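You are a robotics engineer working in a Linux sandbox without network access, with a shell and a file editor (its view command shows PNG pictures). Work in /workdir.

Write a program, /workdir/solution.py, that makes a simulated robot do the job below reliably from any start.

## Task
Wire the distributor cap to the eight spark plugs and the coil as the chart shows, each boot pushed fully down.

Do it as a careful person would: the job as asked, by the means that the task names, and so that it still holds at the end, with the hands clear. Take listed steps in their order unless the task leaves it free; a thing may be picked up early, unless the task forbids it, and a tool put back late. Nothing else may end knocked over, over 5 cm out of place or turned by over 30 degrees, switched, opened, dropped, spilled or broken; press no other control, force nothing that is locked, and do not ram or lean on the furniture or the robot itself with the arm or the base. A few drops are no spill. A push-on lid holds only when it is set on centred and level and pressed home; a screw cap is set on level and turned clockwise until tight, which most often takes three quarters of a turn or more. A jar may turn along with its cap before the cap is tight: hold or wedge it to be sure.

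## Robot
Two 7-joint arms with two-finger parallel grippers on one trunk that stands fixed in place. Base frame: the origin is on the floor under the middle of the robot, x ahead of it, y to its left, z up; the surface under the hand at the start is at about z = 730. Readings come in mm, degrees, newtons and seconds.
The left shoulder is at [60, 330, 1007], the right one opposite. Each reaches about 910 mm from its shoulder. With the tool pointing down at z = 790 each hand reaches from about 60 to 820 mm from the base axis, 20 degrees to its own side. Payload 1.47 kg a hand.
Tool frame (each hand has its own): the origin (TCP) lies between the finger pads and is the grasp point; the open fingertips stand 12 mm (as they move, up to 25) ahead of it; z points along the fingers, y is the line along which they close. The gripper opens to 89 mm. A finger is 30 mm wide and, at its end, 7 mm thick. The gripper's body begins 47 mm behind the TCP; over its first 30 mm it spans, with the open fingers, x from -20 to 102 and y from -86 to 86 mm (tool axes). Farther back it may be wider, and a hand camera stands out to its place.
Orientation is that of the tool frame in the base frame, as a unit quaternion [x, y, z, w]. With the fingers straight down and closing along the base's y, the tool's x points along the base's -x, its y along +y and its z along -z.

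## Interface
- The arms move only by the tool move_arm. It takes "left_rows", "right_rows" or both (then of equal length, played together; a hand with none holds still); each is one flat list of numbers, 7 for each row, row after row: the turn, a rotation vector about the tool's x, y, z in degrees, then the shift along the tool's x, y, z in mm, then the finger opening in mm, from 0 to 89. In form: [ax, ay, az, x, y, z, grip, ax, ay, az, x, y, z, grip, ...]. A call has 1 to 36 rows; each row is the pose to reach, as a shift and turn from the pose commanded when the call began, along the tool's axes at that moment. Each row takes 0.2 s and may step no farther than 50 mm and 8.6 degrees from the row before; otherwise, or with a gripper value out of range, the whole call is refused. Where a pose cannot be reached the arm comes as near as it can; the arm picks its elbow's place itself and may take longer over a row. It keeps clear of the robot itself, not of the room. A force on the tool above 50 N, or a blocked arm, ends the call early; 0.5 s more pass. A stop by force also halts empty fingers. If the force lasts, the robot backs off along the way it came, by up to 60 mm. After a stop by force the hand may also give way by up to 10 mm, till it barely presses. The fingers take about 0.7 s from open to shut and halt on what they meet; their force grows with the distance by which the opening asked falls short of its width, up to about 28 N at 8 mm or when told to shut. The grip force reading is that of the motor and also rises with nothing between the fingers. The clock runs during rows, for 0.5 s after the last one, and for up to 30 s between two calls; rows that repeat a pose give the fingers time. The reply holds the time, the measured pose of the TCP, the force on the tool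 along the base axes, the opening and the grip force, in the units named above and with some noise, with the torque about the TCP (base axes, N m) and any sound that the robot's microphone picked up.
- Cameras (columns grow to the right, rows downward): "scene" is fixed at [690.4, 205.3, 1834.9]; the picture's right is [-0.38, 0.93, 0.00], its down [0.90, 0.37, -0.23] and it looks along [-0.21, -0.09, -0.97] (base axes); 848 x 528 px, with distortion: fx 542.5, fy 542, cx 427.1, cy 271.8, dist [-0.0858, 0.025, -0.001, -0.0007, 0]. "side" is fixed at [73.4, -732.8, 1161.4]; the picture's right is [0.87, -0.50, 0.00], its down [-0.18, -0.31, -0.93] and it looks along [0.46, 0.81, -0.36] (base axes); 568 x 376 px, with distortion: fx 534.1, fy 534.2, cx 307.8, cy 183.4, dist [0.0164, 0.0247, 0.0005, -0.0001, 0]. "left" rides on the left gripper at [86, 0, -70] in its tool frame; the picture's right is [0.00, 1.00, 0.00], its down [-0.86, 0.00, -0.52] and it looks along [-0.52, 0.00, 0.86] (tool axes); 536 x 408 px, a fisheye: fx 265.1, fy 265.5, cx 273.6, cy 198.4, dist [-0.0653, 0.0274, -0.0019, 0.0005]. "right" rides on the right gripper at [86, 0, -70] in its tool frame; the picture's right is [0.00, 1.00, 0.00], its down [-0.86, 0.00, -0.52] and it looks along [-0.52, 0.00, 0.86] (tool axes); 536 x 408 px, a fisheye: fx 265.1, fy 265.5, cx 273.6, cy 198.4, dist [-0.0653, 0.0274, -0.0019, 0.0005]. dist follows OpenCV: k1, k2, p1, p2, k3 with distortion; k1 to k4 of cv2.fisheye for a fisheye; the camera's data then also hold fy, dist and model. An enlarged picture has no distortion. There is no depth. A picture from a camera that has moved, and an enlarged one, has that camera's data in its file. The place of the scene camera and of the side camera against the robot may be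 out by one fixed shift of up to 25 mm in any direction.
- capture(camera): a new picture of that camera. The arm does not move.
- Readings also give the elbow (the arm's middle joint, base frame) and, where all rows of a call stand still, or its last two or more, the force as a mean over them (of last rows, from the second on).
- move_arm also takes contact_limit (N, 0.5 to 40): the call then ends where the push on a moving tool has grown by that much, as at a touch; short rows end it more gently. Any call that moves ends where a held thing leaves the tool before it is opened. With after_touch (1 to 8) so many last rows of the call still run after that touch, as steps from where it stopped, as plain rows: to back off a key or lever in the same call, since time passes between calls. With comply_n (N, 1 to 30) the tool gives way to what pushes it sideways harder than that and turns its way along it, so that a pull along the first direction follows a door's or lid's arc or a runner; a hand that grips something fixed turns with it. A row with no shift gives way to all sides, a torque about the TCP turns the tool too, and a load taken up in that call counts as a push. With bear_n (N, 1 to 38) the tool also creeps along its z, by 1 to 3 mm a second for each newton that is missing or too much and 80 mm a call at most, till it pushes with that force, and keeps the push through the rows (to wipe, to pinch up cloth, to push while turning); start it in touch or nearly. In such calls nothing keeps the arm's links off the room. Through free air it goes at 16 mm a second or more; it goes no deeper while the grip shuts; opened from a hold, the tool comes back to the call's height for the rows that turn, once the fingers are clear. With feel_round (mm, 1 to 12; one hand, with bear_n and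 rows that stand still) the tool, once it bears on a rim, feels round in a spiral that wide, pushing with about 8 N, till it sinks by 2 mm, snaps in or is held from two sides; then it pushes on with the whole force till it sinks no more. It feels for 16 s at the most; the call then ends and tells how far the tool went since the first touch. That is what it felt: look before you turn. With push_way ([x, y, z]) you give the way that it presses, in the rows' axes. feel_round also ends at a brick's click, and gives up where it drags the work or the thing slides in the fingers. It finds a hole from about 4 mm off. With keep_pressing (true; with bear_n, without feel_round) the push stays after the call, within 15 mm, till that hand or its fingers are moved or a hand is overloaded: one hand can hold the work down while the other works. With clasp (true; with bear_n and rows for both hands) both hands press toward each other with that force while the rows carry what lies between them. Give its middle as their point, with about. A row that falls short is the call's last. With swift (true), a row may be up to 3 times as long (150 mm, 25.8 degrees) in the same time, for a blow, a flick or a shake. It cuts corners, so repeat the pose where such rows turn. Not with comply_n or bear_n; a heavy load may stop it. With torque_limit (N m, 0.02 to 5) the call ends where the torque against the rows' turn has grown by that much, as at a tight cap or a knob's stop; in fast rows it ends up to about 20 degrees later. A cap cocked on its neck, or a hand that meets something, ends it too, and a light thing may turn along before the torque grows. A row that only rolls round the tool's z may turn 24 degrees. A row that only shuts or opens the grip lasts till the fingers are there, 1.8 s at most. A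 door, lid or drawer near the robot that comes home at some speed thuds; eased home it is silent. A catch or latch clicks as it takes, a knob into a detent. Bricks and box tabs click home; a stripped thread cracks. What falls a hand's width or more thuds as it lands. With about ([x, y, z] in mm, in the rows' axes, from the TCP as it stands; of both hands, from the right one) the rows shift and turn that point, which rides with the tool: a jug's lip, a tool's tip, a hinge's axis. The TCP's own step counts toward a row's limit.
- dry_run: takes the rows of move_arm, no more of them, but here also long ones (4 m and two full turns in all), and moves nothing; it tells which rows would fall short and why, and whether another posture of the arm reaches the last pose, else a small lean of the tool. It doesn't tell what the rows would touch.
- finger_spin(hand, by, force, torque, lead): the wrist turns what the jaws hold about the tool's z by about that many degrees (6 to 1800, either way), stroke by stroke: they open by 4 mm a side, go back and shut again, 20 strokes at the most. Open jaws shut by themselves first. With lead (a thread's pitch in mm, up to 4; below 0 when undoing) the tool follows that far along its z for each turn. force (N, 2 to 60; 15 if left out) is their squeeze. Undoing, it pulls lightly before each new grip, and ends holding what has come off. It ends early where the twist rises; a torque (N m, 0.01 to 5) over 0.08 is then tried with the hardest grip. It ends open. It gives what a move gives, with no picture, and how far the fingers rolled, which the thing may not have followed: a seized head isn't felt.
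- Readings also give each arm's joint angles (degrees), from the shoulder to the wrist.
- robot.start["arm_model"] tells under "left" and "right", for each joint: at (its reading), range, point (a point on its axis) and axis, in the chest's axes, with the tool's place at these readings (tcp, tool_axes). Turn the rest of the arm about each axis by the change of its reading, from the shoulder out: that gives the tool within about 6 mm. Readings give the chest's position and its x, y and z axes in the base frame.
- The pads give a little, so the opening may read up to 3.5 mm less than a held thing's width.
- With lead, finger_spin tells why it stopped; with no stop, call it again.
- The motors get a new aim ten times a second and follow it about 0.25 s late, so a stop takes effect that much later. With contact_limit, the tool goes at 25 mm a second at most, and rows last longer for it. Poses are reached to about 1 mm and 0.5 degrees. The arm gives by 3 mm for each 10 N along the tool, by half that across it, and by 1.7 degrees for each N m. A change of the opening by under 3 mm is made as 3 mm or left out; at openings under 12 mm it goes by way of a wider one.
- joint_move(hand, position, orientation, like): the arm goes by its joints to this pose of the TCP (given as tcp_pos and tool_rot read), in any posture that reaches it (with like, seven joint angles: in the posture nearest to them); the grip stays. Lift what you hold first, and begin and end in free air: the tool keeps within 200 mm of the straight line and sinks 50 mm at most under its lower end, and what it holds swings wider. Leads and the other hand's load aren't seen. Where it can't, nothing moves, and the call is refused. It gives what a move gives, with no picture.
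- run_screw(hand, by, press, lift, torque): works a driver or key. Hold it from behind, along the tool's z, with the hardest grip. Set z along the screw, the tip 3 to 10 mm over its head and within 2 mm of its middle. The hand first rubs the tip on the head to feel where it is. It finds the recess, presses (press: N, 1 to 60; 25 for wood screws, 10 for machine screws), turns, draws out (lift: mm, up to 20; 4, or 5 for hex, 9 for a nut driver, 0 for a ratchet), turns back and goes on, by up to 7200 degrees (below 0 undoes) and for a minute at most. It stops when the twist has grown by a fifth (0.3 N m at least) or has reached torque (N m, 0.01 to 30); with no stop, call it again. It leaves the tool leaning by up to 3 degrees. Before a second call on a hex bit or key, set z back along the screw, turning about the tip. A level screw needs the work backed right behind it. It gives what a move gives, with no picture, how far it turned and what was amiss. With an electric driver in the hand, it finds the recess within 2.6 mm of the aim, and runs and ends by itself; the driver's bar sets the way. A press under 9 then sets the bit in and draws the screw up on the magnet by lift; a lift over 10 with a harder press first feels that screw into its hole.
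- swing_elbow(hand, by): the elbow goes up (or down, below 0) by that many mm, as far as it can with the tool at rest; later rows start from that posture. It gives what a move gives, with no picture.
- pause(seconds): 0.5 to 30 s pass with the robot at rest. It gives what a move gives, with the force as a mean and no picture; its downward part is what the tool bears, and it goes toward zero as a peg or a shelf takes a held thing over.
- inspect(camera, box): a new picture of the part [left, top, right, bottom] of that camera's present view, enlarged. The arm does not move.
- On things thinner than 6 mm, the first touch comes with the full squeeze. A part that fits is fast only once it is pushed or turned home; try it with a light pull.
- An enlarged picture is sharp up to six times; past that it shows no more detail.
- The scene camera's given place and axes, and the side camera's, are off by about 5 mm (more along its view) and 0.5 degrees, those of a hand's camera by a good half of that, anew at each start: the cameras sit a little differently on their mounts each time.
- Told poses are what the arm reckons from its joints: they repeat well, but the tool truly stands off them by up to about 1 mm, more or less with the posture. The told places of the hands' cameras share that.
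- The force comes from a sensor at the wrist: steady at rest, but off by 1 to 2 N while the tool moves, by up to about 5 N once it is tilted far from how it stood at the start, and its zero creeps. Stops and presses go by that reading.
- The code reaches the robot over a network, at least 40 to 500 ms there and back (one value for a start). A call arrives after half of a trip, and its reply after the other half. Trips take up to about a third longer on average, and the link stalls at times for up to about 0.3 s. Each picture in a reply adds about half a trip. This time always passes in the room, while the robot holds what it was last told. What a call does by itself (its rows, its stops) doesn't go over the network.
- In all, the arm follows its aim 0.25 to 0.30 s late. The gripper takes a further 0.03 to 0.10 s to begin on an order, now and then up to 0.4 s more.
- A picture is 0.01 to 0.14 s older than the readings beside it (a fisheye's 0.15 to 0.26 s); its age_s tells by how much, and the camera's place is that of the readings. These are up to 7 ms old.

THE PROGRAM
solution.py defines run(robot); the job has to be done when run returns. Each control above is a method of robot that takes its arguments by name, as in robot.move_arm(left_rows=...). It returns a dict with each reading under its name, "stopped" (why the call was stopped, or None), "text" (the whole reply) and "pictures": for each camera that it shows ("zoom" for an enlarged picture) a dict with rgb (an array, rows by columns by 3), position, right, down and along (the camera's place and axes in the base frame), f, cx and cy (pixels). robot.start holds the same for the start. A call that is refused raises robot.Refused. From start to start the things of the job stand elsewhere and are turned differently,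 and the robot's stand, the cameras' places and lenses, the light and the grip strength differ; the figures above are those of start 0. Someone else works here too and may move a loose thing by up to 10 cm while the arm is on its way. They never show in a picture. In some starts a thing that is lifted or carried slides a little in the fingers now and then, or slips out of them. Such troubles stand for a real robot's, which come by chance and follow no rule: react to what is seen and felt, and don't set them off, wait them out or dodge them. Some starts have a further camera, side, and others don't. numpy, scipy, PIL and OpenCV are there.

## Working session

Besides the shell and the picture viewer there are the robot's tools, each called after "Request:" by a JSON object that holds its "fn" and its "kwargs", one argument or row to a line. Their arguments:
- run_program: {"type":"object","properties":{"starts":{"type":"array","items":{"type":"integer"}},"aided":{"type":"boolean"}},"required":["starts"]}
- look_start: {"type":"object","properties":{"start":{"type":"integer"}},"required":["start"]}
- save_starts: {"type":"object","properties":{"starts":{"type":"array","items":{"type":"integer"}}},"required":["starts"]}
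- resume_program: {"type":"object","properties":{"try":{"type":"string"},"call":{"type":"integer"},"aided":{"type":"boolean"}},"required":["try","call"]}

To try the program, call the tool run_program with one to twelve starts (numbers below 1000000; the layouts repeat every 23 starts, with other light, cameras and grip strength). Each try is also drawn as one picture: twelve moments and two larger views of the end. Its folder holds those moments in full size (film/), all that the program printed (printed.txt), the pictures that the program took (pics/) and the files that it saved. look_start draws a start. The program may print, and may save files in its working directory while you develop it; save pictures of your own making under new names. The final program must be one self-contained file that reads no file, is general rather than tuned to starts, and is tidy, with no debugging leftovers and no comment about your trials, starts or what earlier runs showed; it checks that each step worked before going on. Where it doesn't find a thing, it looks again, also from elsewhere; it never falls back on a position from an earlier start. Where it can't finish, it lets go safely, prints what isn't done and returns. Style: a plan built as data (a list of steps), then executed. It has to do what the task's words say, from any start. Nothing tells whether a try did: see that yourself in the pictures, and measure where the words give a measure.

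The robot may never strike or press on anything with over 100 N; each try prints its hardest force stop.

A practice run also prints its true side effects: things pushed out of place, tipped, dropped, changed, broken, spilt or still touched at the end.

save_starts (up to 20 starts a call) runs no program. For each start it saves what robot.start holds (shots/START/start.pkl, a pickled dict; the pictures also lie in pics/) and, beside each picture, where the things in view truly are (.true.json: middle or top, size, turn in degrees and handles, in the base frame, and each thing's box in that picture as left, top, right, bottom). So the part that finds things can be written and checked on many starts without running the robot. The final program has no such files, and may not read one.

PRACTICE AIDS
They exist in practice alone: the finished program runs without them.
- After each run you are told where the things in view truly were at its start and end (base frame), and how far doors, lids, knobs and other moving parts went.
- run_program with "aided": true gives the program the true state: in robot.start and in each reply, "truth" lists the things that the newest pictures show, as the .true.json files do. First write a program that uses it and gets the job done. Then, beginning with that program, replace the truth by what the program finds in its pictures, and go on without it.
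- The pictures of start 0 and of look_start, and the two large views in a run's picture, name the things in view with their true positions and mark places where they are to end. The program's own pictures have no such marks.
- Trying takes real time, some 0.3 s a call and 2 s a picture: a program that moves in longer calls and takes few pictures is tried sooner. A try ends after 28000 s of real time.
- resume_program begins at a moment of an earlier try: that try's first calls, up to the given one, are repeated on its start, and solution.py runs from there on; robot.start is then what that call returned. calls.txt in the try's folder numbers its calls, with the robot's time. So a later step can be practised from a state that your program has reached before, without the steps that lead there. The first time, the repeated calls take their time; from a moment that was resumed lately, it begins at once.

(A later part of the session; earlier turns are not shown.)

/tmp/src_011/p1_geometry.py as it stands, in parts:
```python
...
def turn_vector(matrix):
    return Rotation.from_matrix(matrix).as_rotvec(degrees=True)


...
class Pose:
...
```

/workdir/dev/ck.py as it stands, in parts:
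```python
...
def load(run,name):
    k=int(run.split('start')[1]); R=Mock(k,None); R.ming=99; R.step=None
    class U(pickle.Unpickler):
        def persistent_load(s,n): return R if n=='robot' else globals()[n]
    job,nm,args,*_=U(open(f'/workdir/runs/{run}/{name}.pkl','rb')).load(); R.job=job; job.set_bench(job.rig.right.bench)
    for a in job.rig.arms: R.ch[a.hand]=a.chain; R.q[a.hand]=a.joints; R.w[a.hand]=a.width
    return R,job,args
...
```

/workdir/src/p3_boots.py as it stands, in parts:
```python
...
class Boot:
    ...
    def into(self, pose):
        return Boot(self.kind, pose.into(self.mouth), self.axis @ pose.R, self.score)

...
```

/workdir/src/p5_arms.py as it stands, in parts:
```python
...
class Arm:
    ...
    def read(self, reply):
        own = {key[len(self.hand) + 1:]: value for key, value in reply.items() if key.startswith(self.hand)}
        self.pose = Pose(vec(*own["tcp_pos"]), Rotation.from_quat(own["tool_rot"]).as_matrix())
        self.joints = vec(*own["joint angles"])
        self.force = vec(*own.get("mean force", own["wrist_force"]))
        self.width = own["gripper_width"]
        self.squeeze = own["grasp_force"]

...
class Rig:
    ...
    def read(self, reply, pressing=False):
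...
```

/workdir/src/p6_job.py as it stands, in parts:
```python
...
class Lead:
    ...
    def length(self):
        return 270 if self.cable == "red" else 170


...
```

```bash
cd /workdir && sed -n 1300,1335p runs/013_start14/log.txt | cut -c1-210; echo; sed -n 1395,1420p runs/013_start14/log.txt | cut -c1-210; echo; sed -n 1268,1310p runs/013_start15/log.txt | cut -c1-210; echo;  sed -n 870,905p runs/013_start16/log.txt | cut -c1-210
```

```text
1161.2 r 3140 c 719   joint_move l p[364 372 997] q[ 10 -43 -30 149   6  64 -10] F[-1 -1  0] w88.3 n0 
1161.2 r 3142 c 720 look 195 view left
1163.7 r 3144 c 721   move_arm l p[ 372  226 1020] q[ 12 -36  10 142  -4  67  24] F[-1 -1  0] w88.3 n6 
1163.7 r 3145 c 722 look 196 view left
1163.7 r 3145 c 722   found grey mid [-117.3  183.2   10.3] ax [-1.   -0.    0.02] s 0.80
1163.7 r 3145 c 722   found grey mid [-112.7  177.9    0.8] ax [-0.86 -0.26 -0.44] s 0.54
1163.7 r 3145 c 722   fit [195, 196] grey mid [-118.   183.1    8.9] ax [-1.    0.01 -0.01] s 0.62 moved [-0.7  0.1 -2.1] 1.8
1163.7 r 3145 c 722   fit [195, 196] grey mid [-116.6  183.1    8.7] ax [-1.   -0.01 -0.01] s 0.49 moved [-8.3 11.5 18.9] 29.9
1163.7 r 3146 c 722 > look_closely left red
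1166.8 r 3148 c 723   move_arm l p[364 204 852] q[ 19  -9 -10 148  28  55 -10] F[-1 -1  0] w88.3 n7 
1166.8 r 3150 c 724 look 197 view left
1169.9 r 3154 c 725   move_arm l p[368 113 852] q[ 31  12   8 122  -8  73  50] F[-1 -1  0] w88.3 n9 
1169.9 r 3155 c 726 look 198 view left
1169.9 r 3156 c 726   found grey mid [-117.7  181.8   10.1] ax [-1.   -0.02  0.03] s 0.86
1169.9 r 3156 c 726   found grey mid [-119.7  186.1   -2.1] ax [-0.91  0.12 -0.4 ] s 0.44
1169.9 r 3156 c 726   found grey mid [-117.2  175.2  -10.4] ax [-0.75 -0.28 -0.6 ] s 0.39
1169.9 r 3156 c 726   fit [197, 198] grey mid [-117.9  183.7   10.5] ax [-1.   -0.01 -0.01] s 0.79 moved [-0.3  2.3 -0.7] 2.4
1169.9 r 3156 c 726 > take
1172.4 r 3158 c 727   move_arm l p[366 161 856] q[ 22  -4   3 139   8  57  23] F[-1 -1  0] w88.3 n5 
1173.6 r 3159 c 728   move_arm l p[351 159 799] q[ 23   2   4 144  10  47  23] F[-1 -1  1] w34.3 n2 
1173.6 r 3161 c 729 look 199 take left
1173.6 r 3161 c 729   fit [199] grey mid [-118.9  184.1    9.1] ax [-1.   -0.01  0.01] s 0.79 moved [-0.9  0.4 -0.7] 1.0
1175.8 r 3163 c 730   move_arm l p[343 157 764] q[ 23   6   4 147  12  39  21] F[-4 -3 14] w35.6 n4 
1177.2 r 3166 c 731   move_arm l p[344 154 766] q[ 24   6   5 147  11  39  21] F[-3 -8 15] w12.7 n1 
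1177.2 r 3167 c 732     TRUTH held left mid [-3.94 -5.5  28.57] true [-5.   -0.69 29.26]
1177.2 r 3167 c 732 look 200 measure_held left
1179.3 r 3172 c 733   move_arm l p[364 166 850] q[ 22  -3   3 140   8  57  24] F[-1 -1  0] w12.7 n4 
1179.3 r 3172 c 733 TROUBLE in take the left arm did not arrive: out of reach
1179.3 r 3172 c 733 TROUBLE in pick the left arm did not arrive: out of reach
1179.3 r 3172 c 733 > catch plug 1 tower 1
1181.0 r 3176 c 734   move_arm r p[ 400 -431 1079] q[-14 -24  -2 122  -1  82 -16] F[2 0 0] w88.8 n1 
1181.0 r 3176 c 734 > park right
1182.0 r 3177 c 735   move_arm r p[ 400 -430 1081] q[-14 -24  -2 122  -1  82 -16] F[1 0 0] w88.8 n1 
1182.0 r 3177 c 735 > choose_way tower 1
1182.0 r 3178 c 735    way tower 1 0 [11, 19, 22, 23, 26, 25, 22, 20, 20, 7]
1182.0 r 3178 c 735 > choose_way plug 1

1217.2 r 3264 c 748   found grey mid [ -7.7 -92.9  50.6] ax [-0.02  0.21 -0.98] s 0.52
1217.2 r 3264 c 748   found grey mid [-100.3 -183.3   11.5] ax [-0.64  0.46 -0.61] s 0.41
1217.2 r 3264 c 748   found grey mid [ -84.1 -192.7   41.7] ax [ 0.06 -0.26  0.96] s 0.37
1217.2 r 3264 c 748   fit [201, 202] grey mid [-113.3 -182.    10.6] ax [-1.    0.06 -0.02] s 0.89 moved [-1.1  2.5 -4.4] 6.0
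1217.2 r 3264 c 748   fit [201, 202] grey mid [  -6.7 -112.3   78.9] ax [ 0.03 -0.96  0.28] s 0.54 moved [ 2.  -8.2  3.7] 17.7
1217.2 r 3264 c 748   fit [201, 202] grey mid [  -6.8 -107.8   74.3] ax [ 0.01 -0.1  -0.99] s 0.60 moved [  2.8 -22.7  23.3] 17.8
1217.2 r 3264 c 748   fit [201, 202] grey mid [-110.6 -178.2    5.2] ax [-0.85  0.32 -0.41] s 0.44 moved [-15.9   0.6  -1.1] 18.7
1217.2 r 3264 c 748   fit [201, 202] grey mid [ -89.  -190.    30.6] ax [ 0.31 -0.29  0.91] s 0.16 moved [  1.4   2.1 -12.6] 14.5
1217.2 r 3265 c 748 > look_closely right red
1221.6 r 3270 c 749   move_arm r p[ 389 -162  854] q[ -9  12  43 125 -18  72  48] F[2 1 0] w88.8 n7 
1221.6 r 3271 c 750 look 203 view right
1224.7 r 3273 c 751   move_arm r p[ 387 -254  852] q[-26  -5  26 142  28  60 -21] F[1 0 1] w88.8 n9 
1224.7 r 3274 c 752 look 204 view right
1224.7 r 3275 c 752   found grey mid [-114.  -184.3   11.5] ax [-1.    0.04 -0.06] s 0.93
1224.7 r 3275 c 752   found grey mid [-109.2 -173.1  -11. ] ax [-0.67  0.33 -0.67] s 0.44
1224.7 r 3275 c 752   fit [203, 204] grey mid [-113.3 -182.3   10.5] ax [-1.    0.06 -0.02] s 0.89 moved [0.5 2.4 0. ] 2.4
1224.7 r 3275 c 752 > take
1227.2 r 3277 c 753   move_arm r p[ 390 -206  856] q[-19  -3  37 138   7  58  14] F[2 1 0] w88.8 n5 
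1228.7 r 3278 c 754   move_arm r p[ 375 -207  797] q[-18   4  37 144   3  47  16] F[2 0 0] w34.8 n3 
1228.7 r 3280 c 755 look 205 take right
1228.7 r 3280 c 755   fit [205] grey mid [-113.2 -182.     9.9] ax [-1.    0.06 -0.  ] s 0.84 moved [ 0.3  0.3 -0.1] 0.7
1230.8 r 3282 c 756   move_arm r p[ 369 -200  767] q[-21   9  40 146  -1  40  20] F[-5 10 24] w38.1 n4 
1230.8 r 3282 c 756 TROUBLE in take the right arm did not arrive: out of reach
1230.8 r 3282 c 756 TROUBLE in pick the right arm did not arrive: out of reach
1230.8 r 3282 c 756 > pick
1230.8 r 3282 c 756 > park left

1159.5 r 2962 c 701 look 185 view left
1162.7 r 2970 c 702   move_arm l p[471 142 854] q[ 33  16  -1 115 -18  66  43] F[-5  9  3] w86.8 n9 
1162.7 r 2972 c 703 look 186 view left
1162.7 r 2972 c 703   found grey mid [-41.3 187.7  14.4] ax [-1.   -0.02 -0.03] s 0.83
1162.7 r 2972 c 703   found grey mid [-38.5 194.   -2.4] ax [-0.84  0.14 -0.52] s 0.42
1162.7 r 2972 c 703   fit [185, 186] grey mid [-40.1 187.2   9.8] ax [-1.   -0.05 -0.01] s 0.71 moved [ 1.1 -1.3 -4. ] 2.0
1162.7 r 2972 c 703 > take
1165.5 r 2982 c 704   move_arm l p[476 180 859] q[ 21   6  -2 128   3  50  16] F[0 0 0] w88.9 n5 
1167.0 r 2984 c 705   move_arm l p[469 185 799] q[ 21  12  -2 131   3  41  15] F[0 0 0] w35.1 n3 
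1167.0 r 2986 c 706 look 187 take left
1167.0 r 2986 c 706   fit [187] grey mid [-46.1 187.    3.4] ax [-1.   -0.06  0.06] s 0.73 moved [-5.4 -0.1 -3.7] 4.0
1169.8 r 2990 c 707   move_arm l p[466 190 762] q[ 20  17  -2 134   4  34  14] F[0 0 4] w37.2 n4 stopped in row 4 (left hand): the force on the tool passed its limit at 50 N (the readings
1169.8 r 2990 c 707 TROUBLE in take the left arm did not arrive: stopped in row 4 (left hand): the force on the tool passed its limit at 50 N (the readings are from after the stop); the commanded pose is now th
1169.8 r 2990 c 707 TROUBLE in pick the left arm did not arrive: stopped in row 4 (left hand): the force on the tool passed its limit at 50 N (the readings are from after the stop); the commanded pose is now th
1169.8 r 2990 c 707 > pick
1169.8 r 2990 c 707 > park right
1171.6 r 2995 c 708   move_arm r p[ 400 -431 1080] q[ -1 -25 -12 122  -5  82 -11] F[0 0 1] w26.0 n1 
1174.2 r 3000 c 709   move_arm l p[466 200 763] q[ 19  16  -2 134   4  34  13] F[-1 16  3] w84.8 n1 
1174.2 r 3000 c 709 > survey left red
1177.5 r 3003 c 710   move_arm l p[442 383 996] q[  2 -19 -21 133  20  66 -29] F[-1  0  1] w88.4 n11 
1177.5 r 3003 c 710 TROUBLE in survey the left arm did not arrive: out of reach
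1177.5 r 3003 c 710 TROUBLE in pick the left arm did not arrive: out of reach
1177.5 r 3003 c 710 > pick
1177.5 r 3003 c 710 > park right
1178.7 r 3004 c 711   move_arm r p[ 400 -430 1080] q[ -1 -25 -12 122  -5  82 -11] F[0 0 1] w26.0 n1 
1179.8 r 3005 c 712   move_arm l p[442 383 996] q[  2 -19 -21 133  20  66 -29] F[-1  0  0] w88.4 n1 
1179.8 r 3005 c 712 > survey left red
1180.9 r 3006 c 713   move_arm l p[441 395 997] q[  1 -19 -23 133  21  66 -31] F[-1  0  0] w88.4 n1 
1180.9 r 3008 c 714 look 188 view left
1183.5 r 3010 c 715   move_arm l p[ 433  249 1019] q[  3 -26  12 136  -3  62  11] F[-1  0  0] w88.4 n6 
1183.5 r 3012 c 716 look 189 view left
1183.5 r 3012 c 716   found grey mid [-39.4 187.4  10.9] ax [-0.99 -0.1  -0.03] s 0.87
1183.5 r 3012 c 716   found grey mid [-25.  193.4  42.1] ax [-0.47  0.04  0.88] s 0.42
1183.5 r 3012 c 716   fit [188, 189] grey mid [-39.6 188.   10.6] ax [-1.   -0.05  0.  ] s 0.91 moved [-0.2  1.8  0.6] 3.4
1183.5 r 3012 c 716   fit [188, 189] grey mid [-31.3 190.4  25. ] ax [-0.43  0.11  0.9 ] s 0.49 moved [ -5.3  -0.9 -16.7] 4.5
1183.5 r 3013 c 716 > look_closely left red
1187.6 r 3016 c 717   move_arm l p[498 231 854] q[  0  15   2 117  23  64 -15] F[-1  0  1] w88.4 n7 
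1187.6 r 3018 c 718 look 190 view left
1190.7 r 3025 c 719   move_arm l p[498 147 856] q[ 26  26   3  99 -13  78  36] F[-4 14 11] w84.8 n8 
1190.7 r 3025 c 719 TROUBLE in look_closely the left arm did not arrive: out of reach
1190.7 r 3025 c 719 TROUBLE in pick the left arm did not arrive: out of reach
1190.7 r 3025 c 719 > pick
1190.7 r 3025 c 719 > park right

 648.1 r 1600 c 472   found grey mid [-26.6 213.5  24.3] ax [0.05 0.73 0.68] s 0.49
 648.1 r 1600 c 472   fit [122, 123] grey mid [-109.9  184.5   10.8] ax [-1.   -0.08 -0.02] s 0.82 moved [ 1.3 -0.7 -3.1] 4.6
 648.1 r 1601 c 472   fit [122, 123] grey mid [ -9.7 217.6  10.8] ax [-0.94 -0.35 -0.02] s 0.79 moved [ 0.8  1.1 -1. ] 0.9
 648.1 r 1601 c 472   fit [122, 123] grey mid [ -5.8 218.9   7.4] ax [-0.64 -0.29 -0.71] s 0.41 moved [-11.6  -2.3  -9.4] 13.8
 648.1 r 1601 c 472   fit [122, 123] grey mid [-186.7  531.1    4.5] ax [-0.11  0.99 -0.05] s 0.60 moved [-11.5  25.7 -34.6] 4.2
 648.1 r 1601 c 472   fit [122, 123] grey mid [-25.7 218.6  23.4] ax [0.02 0.58 0.81] s 0.31 moved [0.4 1.3 2.4] 11.2
 648.1 r 1602 c 472 > look_closely left red
 651.7 r 1605 c 473   move_arm l p[467 254 856] q[ 10  10 -10 124  24  65 -22] F[1 0 2] w88.3 n7 
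 651.7 r 1607 c 474 look 124 view left
 654.3 r 1609 c 475   move_arm l p[458 161 854] q[ 32  18  -3 113 -13  72  34] F[-2  1 -1] w88.3 n9 
 654.3 r 1610 c 476 look 125 view left
 654.3 r 1610 c 476   found grey mid [-112.1  181.4   12.1] ax [-1.   -0.09  0.  ] s 0.83
 654.3 r 1610 c 476   found grey mid [-107.1  178.7    0.6] ax [-0.9  -0.19 -0.38] s 0.49
 654.3 r 1610 c 476   fit [124, 125] grey mid [-109.   183.4   10.6] ax [-1.   -0.09 -0.02] s 0.84 moved [ 3.4  1.6 -2.2] 1.4
 654.3 r 1610 c 476 > take
 656.4 r 1613 c 477   move_arm l p[466 206 858] q[ 20  10  -5 122   4  62   9] F[0 1 0] w88.3 n5 
 657.6 r 1614 c 478   move_arm l p[452 208 798] q[ 20  14  -4 128   5  52   8] F[0 0 0] w35.2 n3 
 657.6 r 1616 c 479 look 126 take left
 657.6 r 1616 c 479   fit [126] grey mid [-112.1  183.6    7.7] ax [-1.   -0.09  0.01] s 0.77 moved [-3.3  0.7 -2.3] 2.1
 659.2 r 1619 c 480   move_arm l p[446 208 769] q[ 23  17  -7 131   8  45   5] F[-4  2 20] w35.2 n4 
 659.2 r 1619 c 480 TROUBLE in take the left arm did not arrive: out of reach
 659.2 r 1619 c 480 TROUBLE in pick the left arm did not arrive: out of reach
 659.2 r 1619 c 480 > pick
 659.2 r 1619 c 480 > park right
 665.7 r 1628 c 481   move_arm l p[443 230 760] q[ 22  17  -8 132   8  45   5] F[  2  35 -12] w81.2 n1 
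 665.7 r 1628 c 481 > survey left red
 668.5 r 1632 c 482   move_arm l p[ 505  387 1000] q[  4  -4 -23 118  26  70 -39] F[ 1 -1  2] w88.8 n11 
 668.5 r 1632 c 482 TROUBLE in survey the left arm did not arrive: out of reach
 668.5 r 1632 c 482 TROUBLE in pick the left arm did not arrive: out of reach
 668.5 r 1632 c 482 > pick
 668.5 r 1632 c 482 > park right
 669.3 r 1633 c 483   move_arm l p[ 505  386 1000] q[  4  -4 -22 118  26  70 -39] F[ 1 -1  2] w88.8 n1 
 669.3 r 1633 c 483 > survey left red
 670.1 r 1634 c 484   move_arm l p[501 412 997] q[  2  -3 -24 118  26  71 -39] F[ 1 -1  2] w88.8 n1 
 670.1 r 1635 c 485 look 127 view left
 672.1 r 1637 c 486   move_arm l p[ 478  270 1021] q[  8 -19   3 130  -6  59   4] F[0 0 0] w88.8 n6 
```

```bash
cd /workdir && ls shots/0 shots/0/pics && python3 - <<'E'
import json,glob
f=glob.glob('/workdir/shots/2/pics/*scene*.true.json')[0]
t=json.load(open(f)); t=t if isinstance(t,list) else t['things']
for x in t: print({k:v for k,v in x.items() if k not in('box',)})
E
```

```text
shots/0:
pics
start.pkl

shots/0/pics:
000_left.json
000_left.png
000_left.true.json
000_right.json
000_right.png
000_right.true.json
000_scene.json
000_scene.png
000_scene.true.json
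000_side.json
000_side.png
000_side.true.json
{'name': 'red plug lead', 'centre': [564.0, 188.0, 770.0], 'corners': [[445.0, 161.0, 784.0], [656.0, 271.0, 744.0], [656.0, 271.0, 744.0], [445.0, 161.0, 784.0]], 'top_z': 788.0}
{'name': 'long grey boot', 'centre': [422.0, 166.0, 784.0], 'size': [19.0, 19.0, 52.0], 'yaw': -104.0, 'tilt': 89, 'foot_top_z': [770.0, 797.0]}
{'name': 'short black boot', 'centre': [663.0, 286.0, 743.0], 'size': [23.0, 23.0, 36.0], 'yaw': -36.0, 'tilt': 84, 'foot_top_z': [726.0, 760.0]}
{'name': 'red plug lead', 'centre': [613.0, -273.0, 746.0], 'corners': [[743.0, -281.0, 744.0], [743.0, -281.0, 744.0], [488.0, -230.0, 740.0], [488.0, -230.0, 740.0]], 'top_z': 756.0}
{'name': 'long grey boot', 'centre': [466.0, -220.0, 739.0], 'size': [19.0, 19.0, 52.0], 'yaw': 68.0, 'tilt': 90, 'foot_top_z': [728.0, 751.0]}
{'name': 'short black boot', 'centre': [759.0, -279.0, 743.0], 'size': [23.0, 23.0, 36.0], 'yaw': 84.0, 'tilt': 87, 'foot_top_z': [727.0, 758.0]}
{'name': 'red plug lead', 'centre': [473.0, 160.0, 785.0], 'corners': [[600.0, 158.0, 759.0], [600.0, 158.0, 759.0], [347.0, 178.0, 764.0], [347.0, 178.0, 764.0]], 'top_z': 799.0}
{'name': 'long grey boot', 'centre': [328.0, 184.0, 752.0], 'size': [19.0, 19.0, 52.0], 'yaw': -122.0, 'tilt': 58, 'foot_top_z': [727.0, 776.0]}
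{'name': 'short black boot', 'centre': [613.0, 157.0, 750.0], 'size': [23.0, 23.0, 36.0], 'yaw': -74.0, 'tilt': 54, 'foot_top_z': [726.0, 773.0]}
{'name': 'red plug lead', 'centre': [540.0, -229.0, 735.0], 'corners': [[410.0, -255.0, 739.0], [663.0, -177.0, 741.0], [663.0, -177.0, 741.0], [410.0, -255.0, 739.0]], 'top_z': 741.0}
{'name': 'long grey boot', 'centre': [386.0, -256.0, 739.0], 'size': [19.0, 19.0, 52.0], 'yaw': -88.0, 'tilt': 90, 'foot_top_z': [730.0, 749.0]}
{'name': 'short black boot', 'centre': [676.0, -168.0, 741.0], 'size': [23.0, 23.0, 36.0], 'yaw': -58.0, 'tilt': 90, 'foot_top_z': [730.0, 753.0]}
{'name': 'red plug lead', 'centre': [461.0, 283.0, 735.0], 'corners': [[331.0, 248.0, 739.0], [590.0, 318.0, 741.0], [590.0, 318.0, 741.0], [331.0, 248.0, 739.0]], 'top_z': 741.0}
{'name': 'long grey boot', 'centre': [307.0, 242.0, 739.0], 'size': [19.0, 19.0, 52.0], 'yaw': -75.0, 'tilt': 90, 'foot_top_z': [730.0, 749.0]}
{'name': 'short black boot', 'centre': [606.0, 322.0, 741.0], 'size': [23.0, 23.0, 36.0], 'yaw': -75.0, 'tilt': 90, 'foot_top_z': [730.0, 753.0]}
{'name': 'red plug lead', 'centre': [507.0, -306.0, 736.0], 'corners': [[375.0, -332.0, 739.0], [640.0, -285.0, 741.0], [640.0, -285.0, 741.0], [375.0, -332.0, 739.0]], 'top_z': 741.0}
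```

```bash
cd /workdir && cat > dev/w1.py <<'E'
exec(open('/workdir/dev/lib.py').read())
import json
def truth(k):
    out={}
    for f in sorted(glob.glob(f'/workdir/shots/{k}/pics/*.true.json')):
        t=json.load(open(f)); t=t if isinstance(t,list) else t['things']
        for x in t:
            c=x.get('centre') or x.get('top'); out[(x['name'],tuple(c))]=x
    return list(out.values())
if __name__=='__main__':
  for x in truth(2):
    if 'boot' not in x['name'] and 'lead' not in x['name']: print({k:v for k,v in x.items() if k not in('box',)})
E
python3 dev/w1.py; python3 - <<'E'
import cv2
im=cv2.imread('/workdir/shots/2/pics/000_scene.png'); print(im.shape)
l=cv2.imread('/workdir/shots/2/pics/000_left.png')
a=cv2.resize(im[60:420,200:700],None,fx=2,fy=2,interpolation=cv2.INTER_CUBIC); b=cv2.resize(l,None,fx=720/408,fy=720/408)
import numpy as np
cv2.imwrite('/workdir/v/a.png',np.hstack([a,b[:720]]))
E
```

```text
(528, 848, 3)
```

View /workdir/v/a.png

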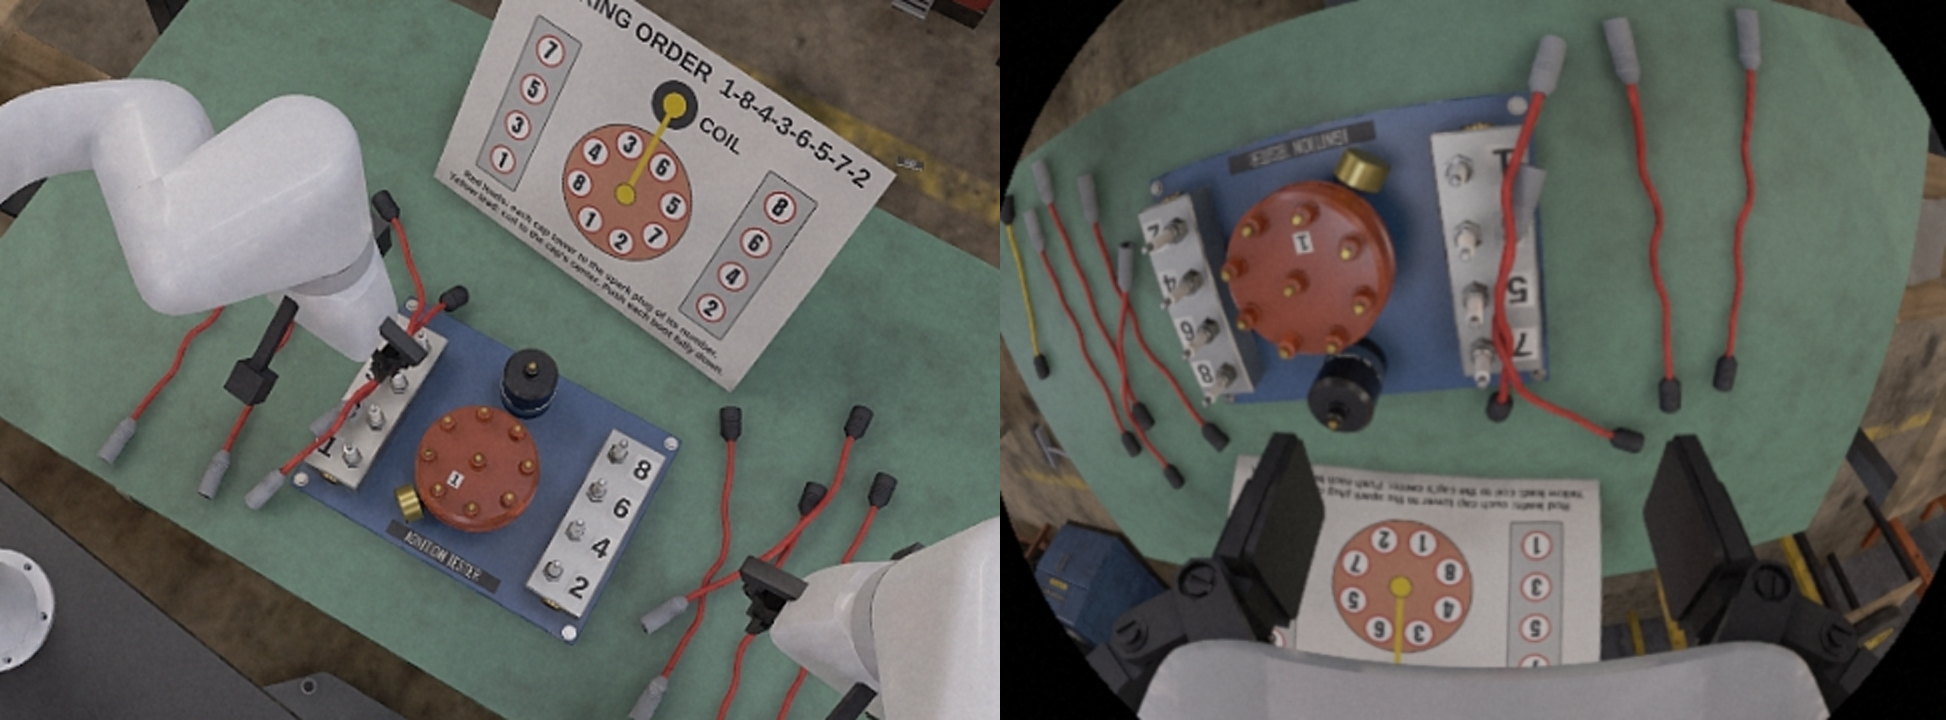

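```bash
cd /workdir && cat > dev/w2.py <<'E'
exec(open('/workdir/dev/w1.py').read().split("if __name__")[0])
B={}
for run in sorted(glob.glob('/workdir/runs/01[23]_*')):
    k=int(run.split('start')[1]); fs=sorted(glob.glob(run+'/v*.pkl'))
    for f in fs[::-1][:1]:
        d=pickle.load(open(f,'rb')); b=d['info']['arms']['left']['bench']
        if b: B[k]=Pose(*b)
for k in sorted(B):
    T=truth(k); E=B[k]; seen=[]; s=''
    for name in('grey','black'):
        L=[]
        for x in T:
            if name in x['name'] and 'boot' in x['name']:
                p=E.into(x['centre'])
                if all(length(p-q)>3 for q in L): L.append(p)
        L.sort(key=lambda p:-p[1]); s+='\n   '+name[0]+' '+' '.join('(%d,%d%s)'%(p[0],p[1],',z%d'%p[2] if p[2]>14 else '') for p in L)
    print(k,E.p[:2].round(),round(turn_vector(E.R)[2]),s)
pickle.dump({k:(v.p,v.R) for k,v in B.items()},open('/workdir/dev/benches.pkl','wb'))
E
python3 dev/w2.py
```

```text
0 [422. 100.] -1 
   g (-113,313) (-8,240) (-48,201) (-127,-203) (-123,-260)
   b (282,342) (189,265) (259,223) (180,-206) (185,-274)
1 [505.  37.] -4 
   g (-117,313) (-44,244) (-114,220) (-137,-165) (-143,-206)
   b (191,327) (253,320) (194,224) (138,-188) (164,-221)
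2 [466.  16.] 6 
   g (-133,242) (-119,182,z22) (-27,154,z54) (-26,-234) (-109,-261)
   b (172,289) (224,247) (161,124,z20) (188,-205) (258,-325)
3 [509. -58.] -14 
   g (-130,318) (-127,272) (-93,206) (-128,-229) (-15,-295)
   b (177,327) (182,270) (169,99) (175,-177) (292,-276)
4 [481.  27.] 8 
   g (-132,300) (-153,262) (-132,171) (-134,-183) (-81,-282)
   b (175,331) (155,273) (171,226) (174,-186) (227,-274)
5 [483. 166.] 3 
   g (-57,330) (-147,249) (-91,181) (-56,-184) (-39,-253)
   b (251,349) (162,250) (216,209) (249,-222) (260,-324)
6 [474.  46.] 5 
   g (-62,381,z16) (-148,281) (-133,172) (-125,-209) (-49,-351)
   b (229,287) (160,276) (171,225) (181,-168) (258,-351)
7 [458. 107.] 8 
   g (-148,286) (-62,278) (-136,185) (-146,-223) (-129,-267)
   b (156,333) (245,306) (171,216) (161,-212) (179,-272)
8 [551. -43.] -11 
   g (-143,330) (-123,234) (-147,168) (-134,-187) (-87,-271)
   b (164,306) (185,244) (160,204) (174,-183) (220,-255)
9 [496.  -3.] -5 
   g (-34,292) (-128,262) (-146,172) (-153,-170) (-103,-258)
   b (273,316) (181,260) (161,196) (153,-181) (205,-272)
11 [478.  82.] -2 
   g (-71,316) (-134,263) (-140,199) (-115,-223) (-33,-365,z22)
   b (237,334) (172,233) (169,190) (192,-208) (254,-257)
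12 [451.  64.] -7 
   g (-137,322) (-122,263) (-103,227) (-116,-207) (-122,-255)
   b (171,334) (186,279) (203,192) (193,-189) (187,-246)
13 [537.  85.] -14 
   g (-127,307) (-57,272) (-133,201) (-146,-185) (-142,-261)
   b (181,303) (247,226) (172,179) (162,-207) (166,-259)
14 [461. -18.] 3 
   g (-140,318) (-126,281) (-118,185) (-113,-181) (-145,-247)
   b (168,304) (181,258) (190,188) (194,-200) (163,-254)
15 [490.  -4.] -4 
   g (-1,323) (-145,246) (-29,198) (-132,-184) (-68,-272)
   b (304,367) (273,223) (156,183) (176,-189) (239,-302)
16 [511.  11.] -10 
   g (-63,320) (-28,255) (-110,187) (-112,-229) (-92,-276)
   b (239,407) (242,276) (197,206) (191,-175) (216,-264)
19 [527.  43.] 14 
   g (-54,309) (-151,251) (-126,202) (-91,-185) (-146,-249)
   b (252,320) (156,279) (182,206) (215,-222) (161,-239)
```

```bash
cd /workdir && for s in 13 14 15; do n=$(grep -n "slipped" runs/013_start$s/log.txt | head -1 | cut -d: -f1); echo "== $s"; sed -n $((n-16)),$((n+1))p runs/013_start$s/log.txt | cut -c1-260; done
```

```text
== 13
 702.3 r 1782 c 529     TRUTH held left mid [-2.97 -0.45 21.22] true [-3.58 -0.64 20.14]
 702.3 r 1783 c 529 look 140 view right
 704.7 r 1789 c 530   move_arm r p[ 366   72 1064] q[  40  -15   19  127  -31   43 -116] F[0 0 0] w88.8 n8 
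 704.7 r 1790 c 531     TRUTH held left mid [-2.97 -0.45 21.22] true [-3.32 -0.5  20.19]
 704.7 r 1790 c 531 look 141 view right
 704.7 r 1790 c 531   fit [140, 141] black mid [-108.2  -23.3  239.1] ax [ 0.04  0.03 -1.  ] s 0.81 moved [ 2.2 -0.3  4.4] 0.3
 706.7 r 1795 c 532   move_arm r p[ 367  101 1040] q[ 40   3  29 109 -42  68 -80] F[0 0 1] w49.9 n6 
 708.9 r 1799 c 533   move_arm r p[410  92 984] q[ 38   8  26 112 -47  59 -78] F[0 0 1] w49.9 n4 
 708.9 r 1800 c 534     TRUTH held left mid [-2.97 -0.45 21.22] true [-3.4  -0.47 20.14]
 708.9 r 1800 c 534 look 142 catch right
 710.3 r 1803 c 535   move_arm r p[410  93 984] q[ 38   8  26 112 -48  59 -77] F[0 0 0] w16.0 n1 
 710.3 r 1805 c 536     TRUTH held left mid [-2.97 -0.45 21.22] true [-3.4  -0.47 20.14]
 710.3 r 1805 c 536     TRUTH held right mid [-4.9  -0.58 21.33] true [-3.23 -0.57 20.21]
 710.3 r 1805 c 536 look 143 measure_held right
 710.3 r 1805 c 536 > fit_inner
 712.8 r 1814 c 537   move_arm l p[ 631  227 1016] q[  -1   41  -18   72   69  111 -124] F[ 0 -1  0] w13.1 r p[447  64 985] q[ 34   8  24 113 -45  56 -85] F[0 0 1] w0.0 n10 stopped in row 8 (right hand): the held thing left the tool; the commanded pose is now 
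 712.8 r 1814 c 537 TROUBLE in fit_inner the boot has slipped out of the right hand
 712.8 r 1814 c 537 > catch plug 7 tower 7
== 14
 125.1 r  192 c  60   found black mid [-108.   -36.1  239.6] ax [ 0.49 -0.26 -0.83] s 0.59
 125.1 r  192 c  60   found black mid [-70.3 -93.8 291.2] ax [ 0.15 -0.87 -0.47] s 0.48
 125.1 r  192 c  60   found black mid [-57.5 -89.1 288.2] ax [ 0.36 -0.56 -0.75] s 0.39
 125.1 r  192 c  60   fit [24, 25] black mid [-116.8  -30.3  239.5] ax [ 0.04 -0.01 -1.  ] s 0.55 moved [3.8 2.  1. ] 10.2
 127.1 r  196 c  61   move_arm l p[ 287  -70 1067] q[ 31  -9  44 114 -32  74 -81] F[0 0 0] w88.8 n2 
 127.1 r  197 c  62 look 26 view left
 130.0 r  203 c  63   move_arm l p[ 290  -29 1068] q[  46  -33   17  142  -20   41 -129] F[ 0 -1  0] w88.8 n8 
 130.0 r  205 c  64 look 27 view left
 130.0 r  205 c  64   fit [26, 27] black mid [-117.1  -30.1  239.2] ax [ 0.   -0.02 -1.  ] s 0.79 moved [-0.9 -0.1 -0.3] 2.2
 132.7 r  211 c  65   move_arm l p[ 289  -56 1039] q[ 34 -18  36 128 -27  58 -94] F[0 0 0] w50.0 n6 
 134.4 r  214 c  66   move_arm l p[329 -56 982] q[ 30 -11  36 132 -36  48 -89] F[0 0 0] w50.0 n4 
 134.4 r  216 c  67 look 28 catch left
 136.3 r  220 c  68   move_arm l p[329 -56 982] q[ 30 -11  35 132 -36  48 -89] F[ 0 -1  0] w15.7 n1 
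 136.3 r  221 c  69 look 29 measure_held left
 136.3 r  221 c  69 > fit_inner
 139.4 r  232 c  70   move_arm l p[450 -37 984] q[ 23   0  28 123 -42  44 -97] F[0 0 0] w5.9 r p[ 511 -189  986] q[  12   15  -26  120   73   96 -138] F[0 1 1] w12.7 n9 
 139.4 r  232 c  70 TROUBLE in fit_inner the boot has slipped out of the left hand
 139.4 r  232 c  70 > catch plug 6 tower 6
== 15
1275.9 r 3213 c 766 look 206 view left
1279.0 r 3220 c 767   move_arm l p[ 306  -33 1055] q[  50  -35    7  153  -36   20 -122] F[-1  0  0] w88.4 n8 
1279.0 r 3222 c 768     TRUTH held right mid [-3.25 -0.3  21.5 ] true [-4.41 -0.32 20.27]
1279.0 r 3222 c 768 look 207 view left
1279.0 r 3222 c 768   fit [206, 207] black mid [-109.9  -86.9  237.7] ax [-0.02 -0.02 -1.  ] s 0.78 moved [ 1.4  0.8 -3.1] 14.7
1281.7 r 3228 c 769   move_arm l p[ 321  -78 1040] q[  44  -12   23  125  -32   54 -100] F[-1  0  0] w50.4 n6 
1283.4 r 3231 c 770   move_arm l p[358 -82 981] q[ 41  -4  22 127 -40  45 -95] F[-1  0  0] w50.4 n4 
1283.4 r 3233 c 771     TRUTH held right mid [-3.25 -0.3  21.5 ] true [-4.41 -0.32 20.27]
1283.4 r 3233 c 771 look 208 catch left
1285.4 r 3237 c 772   move_arm l p[358 -82 982] q[ 41  -4  22 127 -40  45 -94] F[-1  0  0] w15.6 n1 
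1285.4 r 3239 c 773     TRUTH held left mid [-5.86 -0.25 21.52] true [-5.08  0.03 21.16]
1285.4 r 3239 c 773     TRUTH held right mid [-3.25 -0.3  21.5 ] true [-4.41 -0.32 20.27]
1285.4 r 3239 c 773 look 209 measure_held left
1285.4 r 3239 c 773 > fit_inner
1288.8 r 3251 c 774   move_arm l p[387 -16 984] q[  38  -13   16  136  -38   39 -103] F[-1  0  0] w15.6 r p[ 429 -175  983] q[  72  -38  -77  147   50   53 -124] F[-1  0  0] w12.7 n8 
1290.5 r 3259 c 775   move_arm l p[397 -16 880] q[ 34   1  18 139 -61  29 -81] F[-1  0  0] w0.0 r p[ 429 -164  878] q[  95  -44 -102  147   51   43 -139] F[-1  0 -1] w12.7 n4 stopped in row 4 (left hand): the held thing left the tool; the commanded pose is now
1290.5 r 3259 c 775 TROUBLE in fit_inner the boot has slipped out of the left hand
1290.5 r 3259 c 775 > catch plug 2 tower 2
```

```bash
cd /workdir && ls runs/013_start9/*.jpg | tail -32 | xargs -n1 basename | tr '\n' ' '; cat dev/mont.py; cat dev/u12.py
```

```text
v198_measure_held.jpg v199_measure_held.jpg v200_fit.jpg v201_measure_held.jpg v202_measure_held.jpg v203_measure_held.jpg v204_measure_held.jpg v205_fit.jpg v206_view.jpg v207_view.jpg v208_view.jpg v209_view.jpg v210_take.jpg v211_measure_held.jpg v212_measure_held.jpg v213_view.jpg v214_view.jpg v215_view.jpg v216_view.jpg v217_catch.jpg v218_measure_held.jpg v219_measure_held.jpg v220_measure_held.jpg v221_measure_held.jpg v222_measure_held.jpg v223_fit.jpg v224_measure_held.jpg v225_measure_held.jpg v226_measure_held.jpg v227_measure_held.jpg v228_fit.jpg z_end.jpg import sys,cv2,numpy as np,glob,os
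# usage: mont.py dir cols size names...
d=sys.argv[1]; cols=int(sys.argv[2]); w,h=map(int,sys.argv[3].split('x')); ims=[]
if not os.path.isdir(d): d=sorted(glob.glob(f'/workdir/runs/{d}*'))[-1]
for n in sys.argv[4:]:
  for f in sorted(glob.glob(f'{d}/{n}.png')+glob.glob(f'{d}/{n}.jpg')):
    i=cv2.imread(f); k=min(w/i.shape[1],h/i.shape[0]); i=cv2.resize(i,None,fx=k,fy=k,interpolation=cv2.INTER_AREA if k<1 else cv2.INTER_CUBIC)
    o=np.zeros((h,w,3),np.uint8); o[:i.shape[0],:i.shape[1]]=i[:h,:w]; cv2.putText(o,os.path.basename(f)[:-4],(4,14),0,0.5,(0,255,255),1); ims.append(o)
while len(ims)%cols: ims.append(ims[0]*0)
cv2.imwrite('/workdir/v/a.png',np.vstack([np.hstack(ims[i:i+cols]) for i in range(0,len(ims),cols)]))
import sys,glob,re,numpy as np
np.set_printoptions(precision=1,suppress=True,linewidth=200)
for d in sorted(glob.glob(f'/workdir/runs/{sys.argv[1]}_*')):
    H={}; step=''; fn=''
    for l in open(d+'/log.txt'):
        if '> wire' in l: step=l.split('wire')[1].split()[2]
        if ' > ' in l: fn=l.split('> ')[1].split()[0]
        m=re.search(r'TRUTH held (\w+) mid \[(.*?)\] true (.*)',l)
        if m and fn!='push_home':
            mid=np.array(m[2].split(),float); T=[np.array(x.split(),float) for x in re.findall(r'\[(.*?)\]',m[3])]; t=min(T,key=lambda t:np.linalg.norm(t-mid))
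            if np.linalg.norm(t-mid)<25: H.setdefault((step,m[1],m[2]),[]).append((fn,t-mid))
    print(d[-7:],' '.join('%s%s:%s'%(k[0][0],k[1][0],'%.0f'%max(np.linalg.norm(e-v[0][1]) for f,e in v)+v[0][0][0]+v[-1][0][0]) for k,v in H.items() if len(v)>1))
```

```bash
cd /workdir && python3 dev/mont.py runs/013_start9 5 330x330 'v21[0-2]*' 'v21[5-9]_*' 'v22[0-8]_*' z_end
```

```text
(no output)
```

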